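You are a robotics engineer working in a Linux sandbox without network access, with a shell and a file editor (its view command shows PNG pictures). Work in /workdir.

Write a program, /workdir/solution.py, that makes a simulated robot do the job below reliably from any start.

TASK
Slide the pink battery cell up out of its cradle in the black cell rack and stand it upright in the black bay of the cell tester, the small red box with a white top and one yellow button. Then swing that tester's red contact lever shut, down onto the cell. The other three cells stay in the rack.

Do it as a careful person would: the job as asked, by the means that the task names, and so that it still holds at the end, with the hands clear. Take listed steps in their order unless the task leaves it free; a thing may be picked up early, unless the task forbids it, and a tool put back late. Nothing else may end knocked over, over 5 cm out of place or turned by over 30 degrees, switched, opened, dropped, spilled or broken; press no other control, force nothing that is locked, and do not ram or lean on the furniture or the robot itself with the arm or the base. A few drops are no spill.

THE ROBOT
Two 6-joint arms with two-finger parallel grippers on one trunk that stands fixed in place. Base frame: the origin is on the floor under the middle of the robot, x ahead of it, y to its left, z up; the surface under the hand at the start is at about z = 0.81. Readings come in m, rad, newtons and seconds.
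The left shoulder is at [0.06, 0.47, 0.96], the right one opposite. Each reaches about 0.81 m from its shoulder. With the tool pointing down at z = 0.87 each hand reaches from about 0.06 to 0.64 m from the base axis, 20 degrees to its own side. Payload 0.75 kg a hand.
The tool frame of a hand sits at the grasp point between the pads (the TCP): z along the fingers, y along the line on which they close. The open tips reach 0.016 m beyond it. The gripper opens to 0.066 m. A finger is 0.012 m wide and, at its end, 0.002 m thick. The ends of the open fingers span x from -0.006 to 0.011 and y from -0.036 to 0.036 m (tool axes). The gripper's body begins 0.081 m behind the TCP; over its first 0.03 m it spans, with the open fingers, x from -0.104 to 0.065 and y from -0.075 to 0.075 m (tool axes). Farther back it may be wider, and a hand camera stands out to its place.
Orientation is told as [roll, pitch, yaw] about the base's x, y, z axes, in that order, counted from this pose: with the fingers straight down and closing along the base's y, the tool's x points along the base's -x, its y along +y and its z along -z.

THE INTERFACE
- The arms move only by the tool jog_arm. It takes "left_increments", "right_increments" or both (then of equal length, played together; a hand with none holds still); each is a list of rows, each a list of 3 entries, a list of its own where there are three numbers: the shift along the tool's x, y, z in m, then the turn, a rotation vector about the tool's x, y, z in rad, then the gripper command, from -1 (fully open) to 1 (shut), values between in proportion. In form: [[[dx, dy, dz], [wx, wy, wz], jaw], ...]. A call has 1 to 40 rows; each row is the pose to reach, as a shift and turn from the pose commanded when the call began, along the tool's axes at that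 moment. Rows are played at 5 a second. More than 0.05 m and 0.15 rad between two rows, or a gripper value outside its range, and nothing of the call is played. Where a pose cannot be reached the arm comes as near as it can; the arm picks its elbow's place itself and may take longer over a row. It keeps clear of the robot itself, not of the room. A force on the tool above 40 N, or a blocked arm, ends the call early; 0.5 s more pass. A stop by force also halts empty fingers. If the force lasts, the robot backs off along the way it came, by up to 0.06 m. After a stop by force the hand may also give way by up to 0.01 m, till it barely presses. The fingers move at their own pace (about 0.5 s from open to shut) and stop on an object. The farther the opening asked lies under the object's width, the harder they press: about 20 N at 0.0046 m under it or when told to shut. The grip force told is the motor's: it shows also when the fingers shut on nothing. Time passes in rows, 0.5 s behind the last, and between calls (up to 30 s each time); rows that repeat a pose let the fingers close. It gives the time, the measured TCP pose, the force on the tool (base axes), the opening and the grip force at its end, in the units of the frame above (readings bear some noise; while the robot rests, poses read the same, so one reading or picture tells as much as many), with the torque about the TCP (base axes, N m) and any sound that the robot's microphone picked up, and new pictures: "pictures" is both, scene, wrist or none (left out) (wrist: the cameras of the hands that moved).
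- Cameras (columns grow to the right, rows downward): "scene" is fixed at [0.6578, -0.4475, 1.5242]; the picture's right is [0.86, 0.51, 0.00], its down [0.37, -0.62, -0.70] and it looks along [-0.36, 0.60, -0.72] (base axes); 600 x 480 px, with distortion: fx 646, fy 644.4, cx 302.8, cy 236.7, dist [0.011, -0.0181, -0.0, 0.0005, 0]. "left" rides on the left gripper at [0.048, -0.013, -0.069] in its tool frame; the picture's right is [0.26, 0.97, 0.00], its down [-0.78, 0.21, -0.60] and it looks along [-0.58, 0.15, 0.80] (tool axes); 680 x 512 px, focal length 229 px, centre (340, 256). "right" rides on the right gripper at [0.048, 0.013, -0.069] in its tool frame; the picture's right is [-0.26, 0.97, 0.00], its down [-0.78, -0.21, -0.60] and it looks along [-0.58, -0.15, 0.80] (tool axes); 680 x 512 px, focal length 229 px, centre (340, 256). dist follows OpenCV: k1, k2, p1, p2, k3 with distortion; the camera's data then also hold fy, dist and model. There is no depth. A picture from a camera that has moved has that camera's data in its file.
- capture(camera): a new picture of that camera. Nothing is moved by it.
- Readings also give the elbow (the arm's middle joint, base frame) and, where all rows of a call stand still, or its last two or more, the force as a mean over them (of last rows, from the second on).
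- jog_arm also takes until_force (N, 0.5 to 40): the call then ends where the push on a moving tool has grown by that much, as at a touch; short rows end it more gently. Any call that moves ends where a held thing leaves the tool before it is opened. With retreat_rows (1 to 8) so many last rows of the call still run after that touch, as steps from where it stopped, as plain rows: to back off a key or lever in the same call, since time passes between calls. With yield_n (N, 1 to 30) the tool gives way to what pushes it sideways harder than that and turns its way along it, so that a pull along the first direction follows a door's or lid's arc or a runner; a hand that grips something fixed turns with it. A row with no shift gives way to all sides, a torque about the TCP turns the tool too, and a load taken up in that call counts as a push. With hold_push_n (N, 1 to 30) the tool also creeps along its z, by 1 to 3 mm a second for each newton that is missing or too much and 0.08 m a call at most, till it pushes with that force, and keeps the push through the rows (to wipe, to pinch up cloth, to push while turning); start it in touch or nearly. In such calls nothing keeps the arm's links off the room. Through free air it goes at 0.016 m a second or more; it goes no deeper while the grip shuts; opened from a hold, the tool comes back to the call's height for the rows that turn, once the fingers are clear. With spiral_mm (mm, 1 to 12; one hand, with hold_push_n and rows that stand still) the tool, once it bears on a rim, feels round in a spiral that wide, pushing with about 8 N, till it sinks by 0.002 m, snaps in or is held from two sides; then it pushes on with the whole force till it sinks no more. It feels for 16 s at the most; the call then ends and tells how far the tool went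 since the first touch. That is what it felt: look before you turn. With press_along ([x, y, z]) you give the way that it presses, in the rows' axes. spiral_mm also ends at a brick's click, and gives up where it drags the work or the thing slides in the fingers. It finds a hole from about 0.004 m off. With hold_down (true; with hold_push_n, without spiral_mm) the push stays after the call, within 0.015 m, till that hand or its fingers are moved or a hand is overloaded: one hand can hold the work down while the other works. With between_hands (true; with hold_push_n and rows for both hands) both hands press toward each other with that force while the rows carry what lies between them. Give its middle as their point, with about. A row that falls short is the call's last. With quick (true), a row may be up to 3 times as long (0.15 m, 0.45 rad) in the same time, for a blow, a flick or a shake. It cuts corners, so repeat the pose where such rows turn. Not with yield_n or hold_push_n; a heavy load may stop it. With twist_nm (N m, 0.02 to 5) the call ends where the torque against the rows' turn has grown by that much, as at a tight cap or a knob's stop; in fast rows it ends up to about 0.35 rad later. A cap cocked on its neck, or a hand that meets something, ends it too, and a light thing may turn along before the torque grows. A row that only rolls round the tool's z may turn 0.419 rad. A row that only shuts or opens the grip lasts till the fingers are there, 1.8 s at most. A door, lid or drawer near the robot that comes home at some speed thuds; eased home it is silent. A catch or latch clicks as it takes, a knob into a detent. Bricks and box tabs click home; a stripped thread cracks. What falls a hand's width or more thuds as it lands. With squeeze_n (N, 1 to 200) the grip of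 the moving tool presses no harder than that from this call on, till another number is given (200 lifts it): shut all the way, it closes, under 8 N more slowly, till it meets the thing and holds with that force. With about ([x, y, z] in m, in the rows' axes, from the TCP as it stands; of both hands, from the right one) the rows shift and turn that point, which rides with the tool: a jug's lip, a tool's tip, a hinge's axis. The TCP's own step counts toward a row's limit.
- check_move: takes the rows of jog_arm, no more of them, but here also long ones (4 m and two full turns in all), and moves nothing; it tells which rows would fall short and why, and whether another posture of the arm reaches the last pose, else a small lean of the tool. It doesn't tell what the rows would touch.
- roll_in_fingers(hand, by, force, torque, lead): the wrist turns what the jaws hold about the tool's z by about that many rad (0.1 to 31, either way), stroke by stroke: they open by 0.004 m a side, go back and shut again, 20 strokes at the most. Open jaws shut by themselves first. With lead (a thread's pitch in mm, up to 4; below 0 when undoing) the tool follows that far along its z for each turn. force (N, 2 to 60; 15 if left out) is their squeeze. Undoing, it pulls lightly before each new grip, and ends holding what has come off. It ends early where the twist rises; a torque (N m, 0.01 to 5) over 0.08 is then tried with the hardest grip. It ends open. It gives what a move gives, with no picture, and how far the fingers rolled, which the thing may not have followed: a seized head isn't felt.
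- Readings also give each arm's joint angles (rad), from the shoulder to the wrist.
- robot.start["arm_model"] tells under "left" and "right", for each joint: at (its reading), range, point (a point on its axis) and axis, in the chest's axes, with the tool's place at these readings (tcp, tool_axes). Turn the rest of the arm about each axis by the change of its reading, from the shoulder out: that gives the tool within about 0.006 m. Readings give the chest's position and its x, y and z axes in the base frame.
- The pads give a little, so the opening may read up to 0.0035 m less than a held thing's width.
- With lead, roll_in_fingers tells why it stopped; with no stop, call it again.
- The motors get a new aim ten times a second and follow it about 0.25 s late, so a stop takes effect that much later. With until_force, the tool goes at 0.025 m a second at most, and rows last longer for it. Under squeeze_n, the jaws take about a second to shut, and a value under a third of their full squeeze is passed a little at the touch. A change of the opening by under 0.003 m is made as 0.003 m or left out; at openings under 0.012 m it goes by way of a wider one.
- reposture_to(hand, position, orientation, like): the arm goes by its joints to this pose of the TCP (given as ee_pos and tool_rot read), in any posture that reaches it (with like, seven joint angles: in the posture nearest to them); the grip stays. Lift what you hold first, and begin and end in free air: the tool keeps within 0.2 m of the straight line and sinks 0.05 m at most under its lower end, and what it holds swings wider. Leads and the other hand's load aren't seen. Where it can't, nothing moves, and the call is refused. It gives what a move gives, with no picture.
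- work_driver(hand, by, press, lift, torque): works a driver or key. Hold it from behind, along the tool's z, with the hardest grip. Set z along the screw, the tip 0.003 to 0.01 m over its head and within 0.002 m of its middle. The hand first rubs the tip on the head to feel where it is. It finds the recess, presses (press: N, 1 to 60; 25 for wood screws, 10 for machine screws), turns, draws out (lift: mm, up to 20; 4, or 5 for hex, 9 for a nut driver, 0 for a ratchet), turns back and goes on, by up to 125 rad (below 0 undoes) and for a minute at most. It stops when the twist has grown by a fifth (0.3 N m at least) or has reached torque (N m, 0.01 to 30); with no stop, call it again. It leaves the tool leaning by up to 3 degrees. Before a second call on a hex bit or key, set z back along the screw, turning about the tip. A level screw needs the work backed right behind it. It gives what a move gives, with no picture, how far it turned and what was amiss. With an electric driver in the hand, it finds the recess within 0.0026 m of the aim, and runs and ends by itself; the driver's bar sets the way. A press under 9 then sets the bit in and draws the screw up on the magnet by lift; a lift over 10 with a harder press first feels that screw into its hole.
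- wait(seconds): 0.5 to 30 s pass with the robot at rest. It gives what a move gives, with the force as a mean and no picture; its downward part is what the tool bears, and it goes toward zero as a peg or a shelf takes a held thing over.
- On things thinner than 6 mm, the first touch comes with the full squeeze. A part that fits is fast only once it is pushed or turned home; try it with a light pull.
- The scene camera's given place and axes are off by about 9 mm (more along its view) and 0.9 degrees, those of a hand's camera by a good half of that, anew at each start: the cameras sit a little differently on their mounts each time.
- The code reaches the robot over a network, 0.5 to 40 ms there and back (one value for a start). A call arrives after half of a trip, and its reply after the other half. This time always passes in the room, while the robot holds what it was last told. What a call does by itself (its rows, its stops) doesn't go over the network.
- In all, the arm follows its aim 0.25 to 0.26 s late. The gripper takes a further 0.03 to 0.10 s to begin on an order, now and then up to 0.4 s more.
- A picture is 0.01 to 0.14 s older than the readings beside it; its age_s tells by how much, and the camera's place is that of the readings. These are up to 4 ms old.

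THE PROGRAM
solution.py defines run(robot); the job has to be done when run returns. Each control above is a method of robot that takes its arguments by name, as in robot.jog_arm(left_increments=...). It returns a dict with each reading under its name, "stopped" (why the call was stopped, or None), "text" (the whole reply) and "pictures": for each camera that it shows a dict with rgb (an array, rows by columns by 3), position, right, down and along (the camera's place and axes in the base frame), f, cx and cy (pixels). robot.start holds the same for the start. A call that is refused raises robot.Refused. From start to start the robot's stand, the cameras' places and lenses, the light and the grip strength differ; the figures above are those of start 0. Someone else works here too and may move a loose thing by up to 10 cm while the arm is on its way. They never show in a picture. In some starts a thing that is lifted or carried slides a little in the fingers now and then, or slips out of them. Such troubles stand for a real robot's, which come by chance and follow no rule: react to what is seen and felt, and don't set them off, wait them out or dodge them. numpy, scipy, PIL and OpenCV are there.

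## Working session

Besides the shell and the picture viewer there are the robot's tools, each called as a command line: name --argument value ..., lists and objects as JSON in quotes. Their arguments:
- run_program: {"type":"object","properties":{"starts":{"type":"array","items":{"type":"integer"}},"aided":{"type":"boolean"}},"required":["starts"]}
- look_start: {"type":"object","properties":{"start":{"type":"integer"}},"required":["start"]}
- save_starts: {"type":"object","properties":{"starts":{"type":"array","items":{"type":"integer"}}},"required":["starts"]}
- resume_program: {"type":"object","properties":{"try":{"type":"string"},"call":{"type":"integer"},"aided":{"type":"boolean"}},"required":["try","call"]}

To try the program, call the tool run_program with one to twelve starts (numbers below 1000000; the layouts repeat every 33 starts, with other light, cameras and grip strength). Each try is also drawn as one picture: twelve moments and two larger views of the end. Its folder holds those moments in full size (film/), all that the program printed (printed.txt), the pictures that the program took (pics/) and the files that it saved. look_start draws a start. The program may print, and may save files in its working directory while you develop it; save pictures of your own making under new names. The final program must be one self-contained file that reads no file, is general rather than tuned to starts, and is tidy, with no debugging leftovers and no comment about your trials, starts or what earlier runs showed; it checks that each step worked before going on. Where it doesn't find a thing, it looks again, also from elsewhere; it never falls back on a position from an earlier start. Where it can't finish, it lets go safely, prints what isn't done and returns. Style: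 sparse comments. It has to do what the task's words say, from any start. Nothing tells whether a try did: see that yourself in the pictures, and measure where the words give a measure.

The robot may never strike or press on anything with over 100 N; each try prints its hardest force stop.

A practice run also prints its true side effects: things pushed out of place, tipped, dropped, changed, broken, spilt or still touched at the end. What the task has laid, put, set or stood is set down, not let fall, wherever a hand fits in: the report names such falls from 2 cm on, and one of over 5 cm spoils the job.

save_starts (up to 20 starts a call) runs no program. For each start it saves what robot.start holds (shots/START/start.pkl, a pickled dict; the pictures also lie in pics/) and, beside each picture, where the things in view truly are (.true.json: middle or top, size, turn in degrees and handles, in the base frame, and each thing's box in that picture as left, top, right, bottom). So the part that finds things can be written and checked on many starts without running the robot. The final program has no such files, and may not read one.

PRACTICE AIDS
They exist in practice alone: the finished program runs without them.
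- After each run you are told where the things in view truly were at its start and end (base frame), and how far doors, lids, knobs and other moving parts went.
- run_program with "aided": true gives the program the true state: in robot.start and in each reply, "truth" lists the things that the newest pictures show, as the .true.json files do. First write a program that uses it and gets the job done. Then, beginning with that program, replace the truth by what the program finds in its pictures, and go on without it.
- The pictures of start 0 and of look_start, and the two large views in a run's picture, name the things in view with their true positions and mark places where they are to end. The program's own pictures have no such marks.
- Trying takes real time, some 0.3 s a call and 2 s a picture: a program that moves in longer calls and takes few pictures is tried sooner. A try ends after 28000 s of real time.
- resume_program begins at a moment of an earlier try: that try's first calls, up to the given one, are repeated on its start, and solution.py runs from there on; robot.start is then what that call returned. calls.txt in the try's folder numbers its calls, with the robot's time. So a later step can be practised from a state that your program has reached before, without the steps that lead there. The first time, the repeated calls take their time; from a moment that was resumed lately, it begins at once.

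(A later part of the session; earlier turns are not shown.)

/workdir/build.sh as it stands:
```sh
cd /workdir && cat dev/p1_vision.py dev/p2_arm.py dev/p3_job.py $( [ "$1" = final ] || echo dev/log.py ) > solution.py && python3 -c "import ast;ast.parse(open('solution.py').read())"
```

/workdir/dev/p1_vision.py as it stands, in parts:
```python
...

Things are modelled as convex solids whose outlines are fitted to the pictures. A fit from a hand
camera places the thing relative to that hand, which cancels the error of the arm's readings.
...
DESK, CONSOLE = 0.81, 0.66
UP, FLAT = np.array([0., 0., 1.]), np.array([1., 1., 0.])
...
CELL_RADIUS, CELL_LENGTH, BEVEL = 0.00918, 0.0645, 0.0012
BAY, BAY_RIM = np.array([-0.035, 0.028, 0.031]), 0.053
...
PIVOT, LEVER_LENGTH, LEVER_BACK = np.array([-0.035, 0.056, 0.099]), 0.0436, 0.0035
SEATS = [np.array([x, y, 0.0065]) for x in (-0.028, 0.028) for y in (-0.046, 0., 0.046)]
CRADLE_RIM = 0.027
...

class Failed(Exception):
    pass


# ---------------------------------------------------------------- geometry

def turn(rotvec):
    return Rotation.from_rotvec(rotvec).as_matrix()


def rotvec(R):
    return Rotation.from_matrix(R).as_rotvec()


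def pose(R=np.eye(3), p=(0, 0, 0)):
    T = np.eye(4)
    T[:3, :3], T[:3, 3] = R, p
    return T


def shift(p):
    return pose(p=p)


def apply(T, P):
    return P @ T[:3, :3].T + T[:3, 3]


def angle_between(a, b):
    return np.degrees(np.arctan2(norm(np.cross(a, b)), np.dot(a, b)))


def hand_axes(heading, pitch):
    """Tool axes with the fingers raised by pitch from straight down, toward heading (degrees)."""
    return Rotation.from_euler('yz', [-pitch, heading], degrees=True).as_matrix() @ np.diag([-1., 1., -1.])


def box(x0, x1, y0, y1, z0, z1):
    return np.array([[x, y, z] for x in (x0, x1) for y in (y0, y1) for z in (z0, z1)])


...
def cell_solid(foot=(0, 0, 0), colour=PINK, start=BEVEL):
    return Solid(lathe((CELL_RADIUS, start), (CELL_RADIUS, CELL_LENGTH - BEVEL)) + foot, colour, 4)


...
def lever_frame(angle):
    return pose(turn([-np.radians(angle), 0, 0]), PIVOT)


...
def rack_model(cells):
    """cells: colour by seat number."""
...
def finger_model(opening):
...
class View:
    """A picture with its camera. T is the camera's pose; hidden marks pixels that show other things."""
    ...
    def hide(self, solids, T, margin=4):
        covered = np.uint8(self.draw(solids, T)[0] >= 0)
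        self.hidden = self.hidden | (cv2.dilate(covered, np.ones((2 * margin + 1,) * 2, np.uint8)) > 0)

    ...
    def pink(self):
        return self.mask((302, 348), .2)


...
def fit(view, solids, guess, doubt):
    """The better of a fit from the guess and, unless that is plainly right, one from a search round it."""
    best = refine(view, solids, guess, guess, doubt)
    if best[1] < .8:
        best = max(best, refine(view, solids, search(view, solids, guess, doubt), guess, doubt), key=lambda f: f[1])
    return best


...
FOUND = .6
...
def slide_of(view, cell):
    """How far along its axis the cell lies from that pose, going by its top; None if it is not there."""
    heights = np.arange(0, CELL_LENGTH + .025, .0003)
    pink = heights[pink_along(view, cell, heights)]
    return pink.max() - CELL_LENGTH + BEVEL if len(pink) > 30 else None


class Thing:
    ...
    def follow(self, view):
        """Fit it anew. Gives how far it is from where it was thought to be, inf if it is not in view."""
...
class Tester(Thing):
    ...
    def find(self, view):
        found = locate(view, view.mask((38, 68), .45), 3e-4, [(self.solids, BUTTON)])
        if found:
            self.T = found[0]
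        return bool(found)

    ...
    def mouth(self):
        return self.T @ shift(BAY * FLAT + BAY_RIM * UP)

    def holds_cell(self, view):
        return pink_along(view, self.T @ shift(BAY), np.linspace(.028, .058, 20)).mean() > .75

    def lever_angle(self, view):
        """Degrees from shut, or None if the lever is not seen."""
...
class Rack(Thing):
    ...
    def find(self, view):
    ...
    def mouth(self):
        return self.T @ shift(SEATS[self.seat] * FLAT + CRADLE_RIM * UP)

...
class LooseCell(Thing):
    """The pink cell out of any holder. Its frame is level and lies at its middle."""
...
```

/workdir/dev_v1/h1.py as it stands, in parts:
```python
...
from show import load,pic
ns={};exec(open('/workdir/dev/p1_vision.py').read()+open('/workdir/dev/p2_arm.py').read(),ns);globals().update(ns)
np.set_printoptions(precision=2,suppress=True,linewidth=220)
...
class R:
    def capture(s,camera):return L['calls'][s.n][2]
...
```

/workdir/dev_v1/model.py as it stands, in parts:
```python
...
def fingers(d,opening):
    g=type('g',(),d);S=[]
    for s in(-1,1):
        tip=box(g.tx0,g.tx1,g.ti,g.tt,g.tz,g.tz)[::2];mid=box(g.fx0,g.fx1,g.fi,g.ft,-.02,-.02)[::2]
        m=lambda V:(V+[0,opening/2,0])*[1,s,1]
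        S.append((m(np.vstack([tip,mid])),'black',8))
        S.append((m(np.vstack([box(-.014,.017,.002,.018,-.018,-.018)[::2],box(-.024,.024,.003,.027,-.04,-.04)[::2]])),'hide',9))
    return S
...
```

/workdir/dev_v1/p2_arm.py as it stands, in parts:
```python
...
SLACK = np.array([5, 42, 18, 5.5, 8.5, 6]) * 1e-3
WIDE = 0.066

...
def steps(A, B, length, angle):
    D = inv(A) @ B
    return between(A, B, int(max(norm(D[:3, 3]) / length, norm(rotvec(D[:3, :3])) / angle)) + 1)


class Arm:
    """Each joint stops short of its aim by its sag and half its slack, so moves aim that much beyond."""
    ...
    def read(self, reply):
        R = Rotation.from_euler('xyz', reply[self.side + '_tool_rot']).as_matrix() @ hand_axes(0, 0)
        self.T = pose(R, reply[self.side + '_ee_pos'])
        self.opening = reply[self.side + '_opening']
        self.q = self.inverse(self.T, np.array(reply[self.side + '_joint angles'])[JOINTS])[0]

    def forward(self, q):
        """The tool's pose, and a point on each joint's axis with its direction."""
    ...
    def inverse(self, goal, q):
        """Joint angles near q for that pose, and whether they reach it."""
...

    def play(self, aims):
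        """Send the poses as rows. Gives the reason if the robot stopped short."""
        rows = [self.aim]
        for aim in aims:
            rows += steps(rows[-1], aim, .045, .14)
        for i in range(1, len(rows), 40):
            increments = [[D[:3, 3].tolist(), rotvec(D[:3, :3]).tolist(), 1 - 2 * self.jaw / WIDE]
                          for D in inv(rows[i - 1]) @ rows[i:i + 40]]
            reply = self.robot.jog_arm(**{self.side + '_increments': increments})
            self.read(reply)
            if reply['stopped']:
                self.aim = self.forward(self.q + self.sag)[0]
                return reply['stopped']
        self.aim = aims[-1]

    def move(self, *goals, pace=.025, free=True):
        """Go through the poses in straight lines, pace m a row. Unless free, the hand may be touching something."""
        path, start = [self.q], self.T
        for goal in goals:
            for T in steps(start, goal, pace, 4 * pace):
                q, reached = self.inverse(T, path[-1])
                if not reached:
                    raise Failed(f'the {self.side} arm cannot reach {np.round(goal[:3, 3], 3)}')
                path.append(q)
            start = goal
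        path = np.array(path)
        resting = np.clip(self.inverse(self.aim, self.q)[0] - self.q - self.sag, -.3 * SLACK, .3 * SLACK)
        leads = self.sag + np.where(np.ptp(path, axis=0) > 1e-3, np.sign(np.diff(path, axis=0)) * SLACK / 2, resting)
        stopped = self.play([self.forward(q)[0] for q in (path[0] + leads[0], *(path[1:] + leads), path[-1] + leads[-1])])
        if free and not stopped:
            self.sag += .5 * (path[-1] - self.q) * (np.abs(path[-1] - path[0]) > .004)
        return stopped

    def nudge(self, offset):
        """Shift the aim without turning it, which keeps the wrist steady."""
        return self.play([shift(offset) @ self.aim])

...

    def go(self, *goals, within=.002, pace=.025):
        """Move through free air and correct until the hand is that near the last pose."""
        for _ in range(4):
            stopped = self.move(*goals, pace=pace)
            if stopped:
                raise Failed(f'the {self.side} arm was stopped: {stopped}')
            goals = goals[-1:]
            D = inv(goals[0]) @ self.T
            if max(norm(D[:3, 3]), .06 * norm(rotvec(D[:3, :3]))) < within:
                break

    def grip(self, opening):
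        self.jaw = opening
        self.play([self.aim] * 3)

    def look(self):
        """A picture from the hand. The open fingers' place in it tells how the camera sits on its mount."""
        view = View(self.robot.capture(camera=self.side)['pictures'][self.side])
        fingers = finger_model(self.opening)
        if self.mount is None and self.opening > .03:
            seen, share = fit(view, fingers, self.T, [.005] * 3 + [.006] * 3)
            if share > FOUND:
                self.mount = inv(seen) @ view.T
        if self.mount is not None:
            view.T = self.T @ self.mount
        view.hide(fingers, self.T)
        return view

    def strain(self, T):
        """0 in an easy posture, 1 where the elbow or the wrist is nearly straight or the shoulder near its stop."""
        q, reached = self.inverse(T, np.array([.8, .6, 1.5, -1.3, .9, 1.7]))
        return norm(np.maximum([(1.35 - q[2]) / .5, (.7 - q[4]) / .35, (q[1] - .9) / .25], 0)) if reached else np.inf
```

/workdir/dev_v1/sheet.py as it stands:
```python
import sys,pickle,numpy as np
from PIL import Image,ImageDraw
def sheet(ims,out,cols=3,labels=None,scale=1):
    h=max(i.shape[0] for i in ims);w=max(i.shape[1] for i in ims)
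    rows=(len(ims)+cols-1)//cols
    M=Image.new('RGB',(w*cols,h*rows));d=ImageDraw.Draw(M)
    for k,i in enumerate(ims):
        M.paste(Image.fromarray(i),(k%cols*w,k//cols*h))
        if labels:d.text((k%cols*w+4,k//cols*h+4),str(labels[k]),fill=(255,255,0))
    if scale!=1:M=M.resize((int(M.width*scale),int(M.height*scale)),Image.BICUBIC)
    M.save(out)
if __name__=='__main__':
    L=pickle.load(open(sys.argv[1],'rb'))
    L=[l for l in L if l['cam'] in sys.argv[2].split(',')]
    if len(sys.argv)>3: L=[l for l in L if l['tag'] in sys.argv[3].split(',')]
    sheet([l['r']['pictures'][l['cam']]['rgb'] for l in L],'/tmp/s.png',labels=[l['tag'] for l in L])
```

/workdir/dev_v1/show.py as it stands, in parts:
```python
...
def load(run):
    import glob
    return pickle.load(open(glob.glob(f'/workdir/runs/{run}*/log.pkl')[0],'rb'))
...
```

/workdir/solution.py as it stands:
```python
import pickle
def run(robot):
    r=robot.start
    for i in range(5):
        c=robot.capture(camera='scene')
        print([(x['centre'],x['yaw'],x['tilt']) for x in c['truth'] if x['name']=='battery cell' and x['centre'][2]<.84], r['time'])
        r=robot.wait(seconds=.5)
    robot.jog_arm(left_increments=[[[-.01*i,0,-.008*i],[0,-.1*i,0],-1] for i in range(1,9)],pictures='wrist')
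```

```bash
cd /workdir; python - <<'E'
s=open('dev/p1_vision.py').read()
s=s.replace("return pink.max() - CELL_LENGTH + BEVEL if","return pink.max() - CELL_LENGTH if")
open('dev/p1_vision.py','w').write(s)
s=open('dev/p2_arm.py').read()
def rep(a,b):
    global s
    assert s.count(a)==1,a
    s=s.replace(a,b)
rep("WIDE = 0.066","WIDE, REACH = 0.066, 0.61\nWRIST = shift([0, 0, -.2])")
a=s.index("    def play(self"); b=s.index("    def move(self")
s=s[:a]+'''    def posture(self, T):
        """Joint angles for that pose, or None."""
        if norm((T @ WRIST)[:3, 3] - self.points[1]) < REACH:
            for roll in (1.7, -1.4):
                q, reached = self.inverse(T, np.array([.8, .6, 1.5, -.8, 1., roll]))
                if reached:
                    return q

    def strain(self, T):
        """0 in an easy posture, 1 where the elbow or the wrist is nearly straight or a joint near its stop."""
        q = self.posture(T)
        if q is None:
            return np.inf
        near_stop = 1 - np.abs(q[:, None] - self.limits).min(1) / .3
        return norm(np.maximum([(1.35 - q[2]) / .5, (.7 - q[4]) / .35, *near_stop], 0))

    def jog(self, increments, **options):
        rows = [[D[:3, 3].tolist(), rotvec(D[:3, :3]).tolist(), 1 - 2 * self.jaw / WIDE] for D in increments]
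        reply = self.robot.jog_arm(**{self.side + '_increments': rows}, **options)
        self.read(reply)
        if reply['stopped'] or options:
            self.aim = self.forward(self.q + self.sag)[0]
        return reply['stopped']

    def play(self, aims):
        rows = [self.aim]
        for aim in aims:
            rows += steps(rows[-1], aim, .045, .14)
        for i in range(1, len(rows), 40):
            stopped = self.jog(inv(rows[i - 1]) @ rows[i:i + 40])
            if stopped:
                raise Failed(f'the {self.side} arm {stopped}')
        self.aim = aims[-1]

'''+s[b:]
rep('''        stopped = self.play([self.forward(q)''','''        self.play([self.forward(q)''')
rep('''        if free and not stopped:''','''        if free:''')
rep('''> .004)
        return stopped
''','''> .004)
''')
a=s.index("    def nudge(self"); b=s.index("    def grip(self")
s=s[:a]+'''    def go(self, *goals, within=.002, pace=.025):
        """Move through free air and correct until the hand is that near the last pose."""
        for _ in range(3):
            self.move(*goals, pace=pace)
            goals = goals[-1:]
            D = inv(goals[0]) @ self.T
            if max(norm(D[:3, 3]), .06 * norm(rotvec(D[:3, :3]))) < within:
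                break

    def travel(self, goal):
        """A long move: the wrist goes straight while the hand turns the way round that the joints allow."""
        q = self.posture(goal)
        if q is None:
            raise Failed(f'the {self.side} arm cannot reach {np.round(goal[:3, 3], 3)}')
        start, end = (self.T @ WRIST)[:3, 3], (goal @ WRIST)[:3, 3]
        self.move(*(pose(self.forward(self.q + t * (q - self.q))[0][:3, :3], start + t * (end - start)) @ inv(WRIST)
                    for t in np.arange(1, 7) / 6))

    def nudge(self, offset):
        """Shift the aim without turning it, which keeps the wrist steady."""
        self.play([shift(offset) @ self.aim])

    def lower(self, depth):
        """Sink by that much at most, till the hand stays behind its aim. Tells whether it did."""
        lag = 0
        for _ in range(int(depth / .003)):
            height = self.T[2, 3]
            self.nudge(-.003 * UP)
            lag = max(lag + .003 - (height - self.T[2, 3]), 0)
            if lag > .007:
                return True
        return False

    def feel(self, direction):
        """Press that way and let the robot feel round for the hole."""
        self.jog([np.eye(4)] * 3, hold_push_n=5, spiral_mm=3, press_along=(direction @ self.aim[:3, :3]).tolist())

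'''+s[b:]
s=s[:s.rindex("\n    def strain(self")]
open('dev/p2_arm.py','w').write(s)
E
cat > dev/p3_job.py <<'E'


# ---------------------------------------------------------------- stances

PINCH, FINGERTIP = np.array([.003, 0, .008]), np.array([.004, 0, .011])
GRIP_HEIGHT, BAY_DEPTH = .034, BAY_RIM - BAY[2]
APPROACH_OPENING, GRASP_OPENING, RELEASE_OPENING = .04, .031, .025
HEADINGS, ROLLS = np.arange(-40, 41, 4), np.arange(-15, 16, 5)
PITCHES, STEEP_PITCHES = (54, 58, 62, 66, 70), (80, 90, 100, 110, 120)
# A grip that costs more than this at the bay is changed first: the cell is laid down and taken anew.
REGRIP = 4


def upright(cell):
    return cell[2, 2] > .7


def facing(frame, heading, back=0., up=0.):
    """The frame turned about its z so that x is the way the hand comes, then moved back and up.

    The hand comes level to an upright frame and from above to one that lies.
    """
    z = frame[:3, 2]
    y = np.cross(z, [1, 0, 0] if upright(frame) else -UP)
    R = np.c_[np.cross(y, z) / norm(y), y / norm(y), z] @ turn(np.radians(heading) * UP)
    return pose(R, frame[:3, 3]) @ shift([-back, 0, up])


def hand_on(pitch, point=PINCH, height=GRIP_HEIGHT):
    """The tool's pose in an upright frame, with that point of the tool at that height."""
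    R = hand_axes(0, pitch)
    return pose(R, height * UP - R @ point)


def lever_push(angle, gap=0.):
    """Where the fingertip lies on the lever's back, in the tester's frame."""
    return shift(apply(lever_frame(angle), np.array([0, -.035, LEVER_BACK + .0065 + gap])))


@functools.lru_cache
def hand_planes(opening):
    parts = [s.points for s in finger_model(opening)] + [box(-.104, .065, -.075, .075, -.14, -.081)]
    return [ConvexHull(points).equations for points in parts]


def crowding(T, opening, obstacles):
    """0 where the hand has room, 1 where it all but touches something."""
    local = apply(inv(T), obstacles)
    gap = min((local @ E[:, :3].T + E[:, 3]).max(1).min() for E in hand_planes(opening))
    return max(.006 - gap, 0) / .005


def best_heading(arm, frames, hand, opening, obstacles):
    """Cost and heading of the easiest stance that puts the hand so on each of the frames."""
    headings = HEADINGS if upright(frames[0]) else ROLLS

    def cost(heading):
        poses = [facing(frame, heading) @ hand for frame in frames]
        strain = max(map(arm.strain, poses))
        room = max(crowding(T, opening, obstacles) for T in poses) if strain < np.inf else 0
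        return strain ** 2 + room ** 2 + .25 * (heading / headings[-1]) ** 2
    return min((cost(heading), heading) for heading in headings)


# ---------------------------------------------------------------- the job

class Job:
    def __init__(self, robot):
        self.robot = robot
        self.arms = [Arm(robot, 'left'), Arm(robot, 'right')]
        self.tester, self.rack, self.loose = Tester(), Rack(), LooseCell()
        self.arm = None
        self.held = None
        self.low = False

    @property
    def cell(self):
        return self.arm.T @ self.held

    # ---- looking

    def scene(self):
        return View(self.robot.capture(camera='scene')['pictures']['scene'])

    def look(self):
        """A picture from the working hand. It also tells how the cell sits in the fingers."""
        view = self.arm.look()
        if self.held is not None:
            slide = slide_of(view, self.cell)
            if slide is None or self.arm.opening < CELL_RADIUS:
                self.held = None
                raise Failed('the cell left the fingers')
            self.held = self.held @ shift(slide * UP)
            if not any(norm(miss) < .012 and height < .002 for miss, height in map(self.foot_over, (self.tester, self.rack))):
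                T, share = fit(view, [cell_solid()], self.cell, [.004, .001, .002, .02, .08, .001])
                if share > FOUND:
                    self.held = inv(self.arm.T) @ T
            view.hide([cell_solid()], self.cell)
        return view

    def foot_over(self, holder):
        """The held cell's foot from the middle of the holder's mouth: sideways, and its height."""
        up, offset = holder.mouth[:3, 2], self.cell[:3, 3] - holder.mouth[:3, 3]
        return offset - (offset @ up) * up, offset @ up

    def overlook(self, arm, spot):
        self.use(arm)
        if self.held is None:
            arm.jaw = APPROACH_OPENING
        stances = [facing(shift(spot * FLAT + (DESK + .045) * UP), -heading * arm.outward, .1, .14) @ hand_on(pitch, height=0)
                   for pitch in (36, 44, 52) for heading in (8, 20, 32, 44)]
        arm.travel(min(stances, key=lambda T: max(arm.strain(T), .6)))
        return self.look()

    def views(self):
        """Pictures from ever more places."""
        yield self.scene()
        for y in (.1, -.1, .35, -.35):
            yield self.overlook(self.arms[y < 0], np.array([.5, y, 0]))
            self.park(self.arm)
            yield self.scene()

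    def survey(self):
        missing = [self.tester, self.rack]
        for arm in self.arms:
            arm.look()
        for view in self.views():
            missing = [thing for thing in missing if not thing.find(view)]
            if not missing:
                return
        raise Failed(f'the {missing[0].name} was not found')

    def find_cell(self):
        """What holds the pink cell now: the tester, the rack or nothing."""
        for view in self.views():
            if self.tester.find(view) and self.tester.holds_cell(view):
                return self.tester
            for source in (self.rack, self.loose):
                if source.find(view):
                    return source
        raise Lost('the pink cell was not found')

    # ---- planning

    def obstacles(self):
        console = [[CONSOLE, y, DESK + z] for y in np.arange(-.5, .5, .04) for z in np.arange(.01, .25, .04)]
        return np.vstack([self.tester.obstacles(), self.rack.obstacles(), console])

    def bay_stance(self, arm, hand):
        pitch = angle_between(hand[:3, 2], -UP)
        if not 40 < pitch < 79:
            return np.inf, 0
        frames = [self.tester.mouth, self.tester.T @ shift(BAY)]
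        return best_heading(arm, frames, hand, 2 * CELL_RADIUS - .002, self.obstacles())

    def plan_pick(self, cell):
        """The arm, its pose on the cell and its heading that suit both the cell's place and the bay best."""
        plans, obstacles = [], self.obstacles()
        for arm in self.arms:
            for pitch in PITCHES + (() if upright(cell) else STEEP_PITCHES):
                hand = hand_on(pitch)
                cost, heading = best_heading(arm, [cell], hand, GRASP_OPENING, obstacles)
                cost += min(self.bay_stance(arm, hand)[0], REGRIP) + ((pitch - 60) / 60) ** 2 + .4 * (arm is not self.arm)
                plans.append((cost, arm, hand, heading))
        cost, *plan = min(plans, key=lambda p: p[0])
        if np.isinf(cost):
            raise Lost('the pink cell is out of reach')
        return plan

    def plan_rest(self):
        """A free place for the held cell to lie, from which an arm can take it well for the bay."""
        hand, obstacles = hand_on(66), self.obstacles()
        onward = [(arm, self.bay_stance(arm, hand)[0]) for arm in self.arms]

        def cost(cell):
            def stance(arm, hand):
                return arm.strain(cell @ hand) ** 2 + crowding(cell @ hand, .05, obstacles) ** 2
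            return (stance(self.arm, inv(self.held)) + min(stance(arm, hand) + bay for arm, bay in onward)
                    + norm(cell[:3, 3] - self.cell[:3, 3]))
        return min((facing(pose(turn(a * UP), [.42, y, DESK + CELL_RADIUS]) @ LooseCell.LYING, 0)
                    for y in np.linspace(-.18, .18, 7) for a in np.radians(np.arange(0, 360, 30))), key=cost)

    # ---- moving

    def park(self, arm):
        if arm.T[1, 3] * arm.outward < .34 or arm.T[0, 3] > .38:
            if arm.T[2, 3] < .98:
                arm.move(shift((.99 - arm.T[2, 3]) * UP - .02 * arm.T[:3, 2] * FLAT) @ arm.T)
            arm.travel(pose(hand_axes(0, 25), [.32, .38 * arm.outward, 1.07]))

    def use(self, arm):
        if arm is not self.arm:
            self.park(self.arms[arm is self.arms[0]])
            self.arm = arm

    def back_off(self):
        """Get clear of whatever the hand was at."""
        arm = self.arm
        if self.held is not None and arm.opening < CELL_RADIUS:
            self.held = None
        if self.low:
            rise = .03 * UP if self.held is not None else np.zeros(3)
            if self.held is None and arm.jaw < RELEASE_OPENING:
                arm.grip(RELEASE_OPENING)
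            arm.move(shift(rise) @ arm.T, shift(rise - .06 * arm.T[:3, 2]) @ arm.T, pace=.01, free=False)
            self.low = False

    def close_in(self, thing, stages):
        """Go to each stance in turn and place the thing anew from there. A stage is (stance, leeway)."""
        self.low = True
        for stance, leeway in stages:
            self.arm.go(*stance(), within=leeway / 3, pace=.006 + leeway / 3)
            if thing.follow(self.look()) > leeway:
                raise Failed(f'the {thing.name} is not where it was')

    def pick(self, source):
        arm = self.plan_pick(source.cell)[0]
        view = self.overlook(arm, apply(source.cell, GRIP_HEIGHT * UP))
        self.tester.follow(view)
        if source is self.loose:
            self.rack.follow(view)
        if not source.find(view):
            raise Failed(f'the {source.name} is not where it was')
        arm, hand, heading = self.plan_pick(source.cell)
        print(arm.side, heading, angle_between(hand[:3, 2], -UP))
        if arm is not self.arm:
            source.follow(self.overlook(arm, apply(source.cell, GRIP_HEIGHT * UP)))

        def at(back=0., up=0.):
            return facing(source.cell, heading, back, up) @ hand

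        if not upright(source.cell):
            arm.travel(at(.13))
        self.close_in(source, [(lambda: [at(.065, .05 * upright(source.cell))], .04)])
        arm.jaw = GRASP_OPENING
        self.close_in(source, [(lambda: [at(.03)], .012), (lambda: [at(.002)], .007)])
        arm.go(at(), within=.0018, pace=.008)
        arm.grip(0)
        if not .013 < arm.opening < .021:
            raise Failed('the fingers missed the cell')
        self.held = inv(hand)
        self.rack.solids = rack_model(self.rack.others)
        if source is self.rack:
            self.draw_out()
        else:
            arm.move(shift(.04 * UP) @ arm.T, pace=.008, free=False)
            self.look()
            arm.move(shift(.08 * UP) @ arm.T)
            self.low = False

    def draw_out(self):
        """Slide the cell up till its foot is clear of the cradle."""
        arm, rack = self.arm, self.rack
        for _ in range(3):
            rise = .011 - self.foot_over(rack)[1]
            arm.move(arm.T @ self.held @ shift(rise * UP) @ inv(self.held), pace=.005, free=False)
            self.look()
            height = self.foot_over(rack)[1]
            if height > .004:
                return
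            if height < -.003:
                arm.move(shift(-(CRADLE_RIM - SEATS[0][2] + height) * UP) @ arm.T, pace=.005, free=False)
                self.held = None
                break
        raise Failed('the cell slid in the fingers')

    def lay_down(self):
        arm, rest = self.arm, self.plan_rest()
        self.back_off()
        arm.move(shift(max(.98 - arm.T[2, 3], 0) * UP) @ arm.T)
        arm.travel(facing(rest, 0, .13) @ inv(self.held))
        self.look()
        self.low = True
        arm.move(facing(rest, 0, .025) @ inv(self.held), pace=.015)
        if not arm.lower(.06):
            raise Failed('the desk was not felt under the cell')
        arm.nudge(.004 * UP)
        self.held = None
        arm.grip(GRASP_OPENING)
        self.back_off()

    def insert(self):
        """Carry the held cell to the bay and let go of it there. Tells whether it then stands in the bay."""
        arm, tester = self.arm, self.tester
        cost, heading = self.bay_stance(arm, inv(self.held))
        print('bay heading', heading, cost)
        if cost > REGRIP:
            self.lay_down()
            return False

        def at(back=0., up=0.):
            return facing(tester.mouth, heading, back, up) @ inv(self.held)

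        if self.low:
            way = [self.cell @ shift([-.045, 0, .004]) @ inv(self.held)]
        else:
            way = []
            if np.isinf(tester.follow(self.overlook(arm, tester.mouth[:3, 3]))):
                tester.find(self.scene())
        self.close_in(tester, [(lambda: way + [at(.06, .012)], .035), (lambda: [at(.025, .012), at(0, .007)], .008)])
        self.enter(at)
        height = self.foot_over(tester)[1]
        arm.move(shift(-(BAY_DEPTH + height + .001) * tester.mouth[:3, 2]) @ arm.T, pace=.004, free=False)
        self.look()
        if self.foot_over(tester)[1] > .007 - BAY_DEPTH:
            raise Failed('the cell stuck in the bay')
        self.held = None
        arm.grip(RELEASE_OPENING)
        away = facing(tester.mouth, heading)[:3, 0]
        arm.move(shift(.006 * UP - .045 * away) @ arm.T, pace=.008, free=False)
        view = self.look()
        if tester.follow(view) < np.inf and tester.holds_cell(view):
            return True
        raise Failed('the cell did not stay in the bay')

    def enter(self, at):
        """Bring the cell's foot into the mouth of the bay: by sight, and by feel if it stays on the rim."""
        arm, tester = self.arm, self.tester
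        up = tester.mouth[:3, 2]

        def inside():
            tester.follow(self.look())
            miss, height = self.foot_over(tester)
            print('   inside?', miss * 1e3, height * 1e3)
            return norm(miss) < .006 and height < -.003

        for attempt in range(3):
            miss, height = self.foot_over(tester)
            if height < .003:
                arm.move(shift((.008 - height) * up) @ arm.T, pace=.004, free=False)
                arm.go(at(0, .007), within=.004, pace=.006)
                tester.follow(self.look())
            for _ in range(6):
                miss, height = self.foot_over(tester)
                print('   foot', miss * 1e3, height * 1e3)
                if np.abs(miss).max() < .0005:
                    break
                arm.nudge(np.clip(.006 - height, -.002, .003) * up - .8 * miss)
            miss, height = self.foot_over(tester)
            arm.move(shift(-(height + .007) * up - miss) @ arm.T, pace=.0025, free=False)
            if inside():
                return
            if attempt:
                arm.feel(-up)
                if inside():
                    return
        raise Failed('the cell did not enter the bay')

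    def seat_cell(self):
        source, problem = self.rack, None
        for _ in range(8):
            try:
                if self.held is None:
                    source = source or self.find_cell()
                    if source is self.tester:
                        return
                    self.pick(source)
                if self.insert():
                    return
            except Lost:
                raise
            except Failed as setback:
                print('!', setback)
                problem = setback
                self.back_off()
                if self.held is None:
                    self.park(self.arm)
            source = None
        raise problem or Failed('no good grip on the cell was found')

    def push_lever(self, press):
        tester, plans = self.tester, []
        for arm in self.arms:
            for pitch in PITCHES:
                hand = hand_on(pitch, FINGERTIP, 0)
                cost, heading = best_heading(arm, [tester.T @ lever_push(a) for a in (90, 0)], hand, 0, self.rack.obstacles())
                plans.append((cost + ((pitch - 60) / 30) ** 2 + .8 * (arm is not self.arm), arm, hand, heading))
        cost, arm, hand, heading = min(plans, key=lambda p: p[0])
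        print('lever', arm.side, heading, angle_between(hand[:3, 2], -UP), cost)
        if arm is not self.arm or not self.low:
            self.back_off()
            if np.isinf(tester.follow(self.overlook(arm, tester.mouth[:3, 3]))):
                tester.find(self.scene())

        def at(angle, gap=0., back=0., up=0.):
            return facing(tester.T @ lever_push(angle, gap), heading, back, up) @ hand

        arm.jaw = 0
        self.close_in(tester, [(lambda: [at(95, .008, .05, -.02)], .03)])
        arm.go(at(95, .008, .02), at(95, .008), within=.003, pace=.01)
        arm.move(*map(at, np.linspace(95, 0, 11)), pace=.006, free=False)
        arm.nudge(-press * UP)
        arm.move(at(0, .012), at(0, .012, .05), pace=.008, free=False)
        view = self.look()
        angle = tester.lever_angle(view) if tester.follow(view) < np.inf else None
        print('lever angle', angle)
        if angle is None or angle > 6:
            raise Failed('the lever is not seen shut')
        if not tester.holds_cell(view):
            raise Lost('the cell is no longer in the bay')

    def shut_lever(self):
        for press in (.007, .014, .022, .03):
            try:
                return self.push_lever(press)
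            except Lost:
                raise
            except Failed as setback:
                print('!', setback)
                problem = setback
                self.back_off()
        raise problem

    def withdraw(self):
        if self.held is not None:
            self.lay_down()
        if self.arm:
            self.back_off()
            self.park(self.arm)


def run(robot):
    job = Job(robot)
    left_to_do = 'stand the pink cell in the bay and shut the lever'
    try:
        job.survey()
        job.seat_cell()
        left_to_do = 'shut the lever'
        job.shut_lever()
        print('Done: the pink cell stands in the bay and the lever is shut.')
    except (Failed, robot.Refused) as problem:
        print(f'Not done: {left_to_do} ({problem}).')
    try:
        job.withdraw()
    except (Failed, robot.Refused) as problem:
        print(f'Not done: take the hand away ({problem}).')
E
python - <<'E'
s=open('/workdir/dev/p1_vision.py').read()
s=s.replace('''class Failed(Exception):
    pass
''','''class Failed(Exception):
    """A step did not work."""


class Lost(Failed):
    """Trying again will not help."""
''')
open('/workdir/dev/p1_vision.py','w').write(s)
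E
cat > dev/plan1.py <<'E'
import sys,time,pickle
ns={};exec(''.join(open('/workdir/dev/'+f).read() for f in('p1_vision.py','p2_arm.py','p3_job.py')),ns);globals().update(ns)
class R:pass
r=R();r.start=pickle.load(open('/workdir/shots/0/start.pkl','rb'))
j=Job(r)
for y in (-.12,-.1,-.08,-.07,-.05,-.03,0):
    j.tester.T=shift([.57,y,.81]);j.rack.T=shift([.55,y+.18,.81]);j.rack.seat=1;j.rack.others={0:0,2:0,5:0}
    t=time.time();arm,hand,h=j.plan_pick(j.rack.cell);dt=time.time()-t
    o=[]
    for a in j.arms:
        o.append((a.side,[(p,'%.2f@%d'%best_heading(a,[j.rack.cell],hand_on(p),GRASP_OPENING,j.obstacles()),'%.2f@%d'%j.bay_stance(a,hand_on(p))) for p in (62,70)]))
    print(y,arm.side,round(angle_between(hand[:3,2],-UP)),h,'%.1fs'%dt,o)
E
sh build.sh; python dev/plan1.py
```

```text
-0.12 right 70 16 0.7s [('left', [(62, '0.00@0', '5.64@-16'), (70, '0.00@0', '4.54@-16')]), ('right', [(62, '1.16@12', '0.10@8'), (70, '0.70@16', '0.02@8')])]
-0.1 right 70 16 0.7s [('left', [(62, '0.00@0', '3.87@-12'), (70, '0.00@0', '3.13@-12')]), ('right', [(62, '2.04@16', '0.08@8'), (70, '1.37@16', '0.02@8')])]
-0.08 left 70 0 0.7s [('left', [(62, '0.00@0', '2.63@-8'), (70, '0.00@0', '2.09@-8')]), ('right', [(62, '3.57@20', '0.07@8'), (70, '2.52@20', '0.02@8')])]
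-0.07 left 70 0 0.7s [('left', [(62, '0.00@0', '2.18@-8'), (70, '0.00@0', '1.72@-8')]), ('right', [(62, '4.60@20', '0.07@8'), (70, '3.26@20', '0.02@8')])]
-0.05 left 70 0 0.7s [('left', [(62, '0.00@0', '1.42@-4'), (70, '0.00@0', '1.06@-4')]), ('right', [(62, '8.18@28', '0.06@12'), (70, '6.11@28', '0.02@8')])]
-0.03 left 70 0 0.7s [('left', [(62, '0.00@0', '0.89@0'), (70, '0.00@0', '0.61@0')]), ('right', [(62, 'inf@-40', '0.08@12'), (70, '11.61@36', '0.03@12')])]
0 left 70 0 0.6s [('left', [(62, '0.00@0', '0.40@4'), (70, '0.00@0', '0.22@4')]), ('right', [(62, 'inf@-40', '0.26@16'), (70, 'inf@-40', '0.13@16')])]
```

```bash
cd /workdir; sed -i 's/cost += min(self.bay_stance(arm, hand)\[0\], REGRIP)/cost += 1.5 * min(self.bay_stance(arm, hand)[0], REGRIP)/' dev/p3_job.py; sh build.sh; cat > dev/res.py <<'E'
import sys,glob;sys.path.insert(0,'/workdir/dev')
from show import *
for d in sorted(glob.glob(f'/workdir/runs/{sys.argv[1]}*'),key=lambda d:int(d.split('start')[1])):
    try: L=pickle.load(open(d+'/log.pkl','rb'))
    except Exception: print(d,'no log');continue
    t=open(d+'/dev.txt').read().split('\n')
    ev=[' '.join(l.split())[:70] for l in t if l.strip().startswith(('STOP','SOUND','FEEL','Not done','left ','right ','bay head','lever ','!','inside','slide','end'))]
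    last={};mv=[]
    for i,(n,k,r) in enumerate(L['calls']):
        for x in r.get('truth',[]):
            if x['name'] in('cell rack','cell tester','clamp meter'):
                p=np.array(x['centre'])
                if x['name'] in last and norm(p-last[x['name']])>.0045: mv.append(f"{i}:{x['name']} {np.round((p-last[x['name']])*1e3)} yaw {x['yaw']}")
                last[x['name']]=p
    print(d.split('/')[-1],'|',' ; '.join(ev),'|',mv)
E
cat >> dev/log.py <<'E'


_slide = slide_of
def slide_of(view, cell):
    s = _slide(view, cell)
    if s is None or abs(s) > .003:
        print('slide', view.n, None if s is None else round(s * 1e3, 1))
    return s
E
sed -i "s/angle_between(hand\[:3, 2\], -UP))$/round(angle_between(hand[:3, 2], -UP)))/; s/print('bay heading', heading, cost)/print('bay heading', heading, round(cost, 1))/; s/heading, angle_between(hand\[:3, 2\], -UP), cost)/heading, round(angle_between(hand[:3, 2], -UP)), round(cost, 1))/; s/miss \* 1e3, height \* 1e3/miss[:2] * 1e3, round(height * 1e3, 1)/" dev/p3_job.py; sh build.sh; grep -n "print(" dev/p3_job.py
```

```text
225:        print(arm.side, heading, round(angle_between(hand[:3, 2], -UP)))
286:        print('bay heading', heading, round(cost, 1))
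324:            print('   inside?', miss[:2] * 1e3, round(height * 1e3, 1))
335:                print('   foot', miss[:2] * 1e3, round(height * 1e3, 1))
363:                print('!', setback)
379:        print('lever', arm.side, heading, round(angle_between(hand[:3, 2], -UP)), round(cost, 1))
396:        print('lever angle', angle)
409:                print('!', setback)
430:        print('Done: the pink cell stands in the bay and the lever is shut.')
432:        print(f'Not done: {left_to_do} ({problem}).')
436:        print(f'Not done: take the hand away ({problem}).')
```

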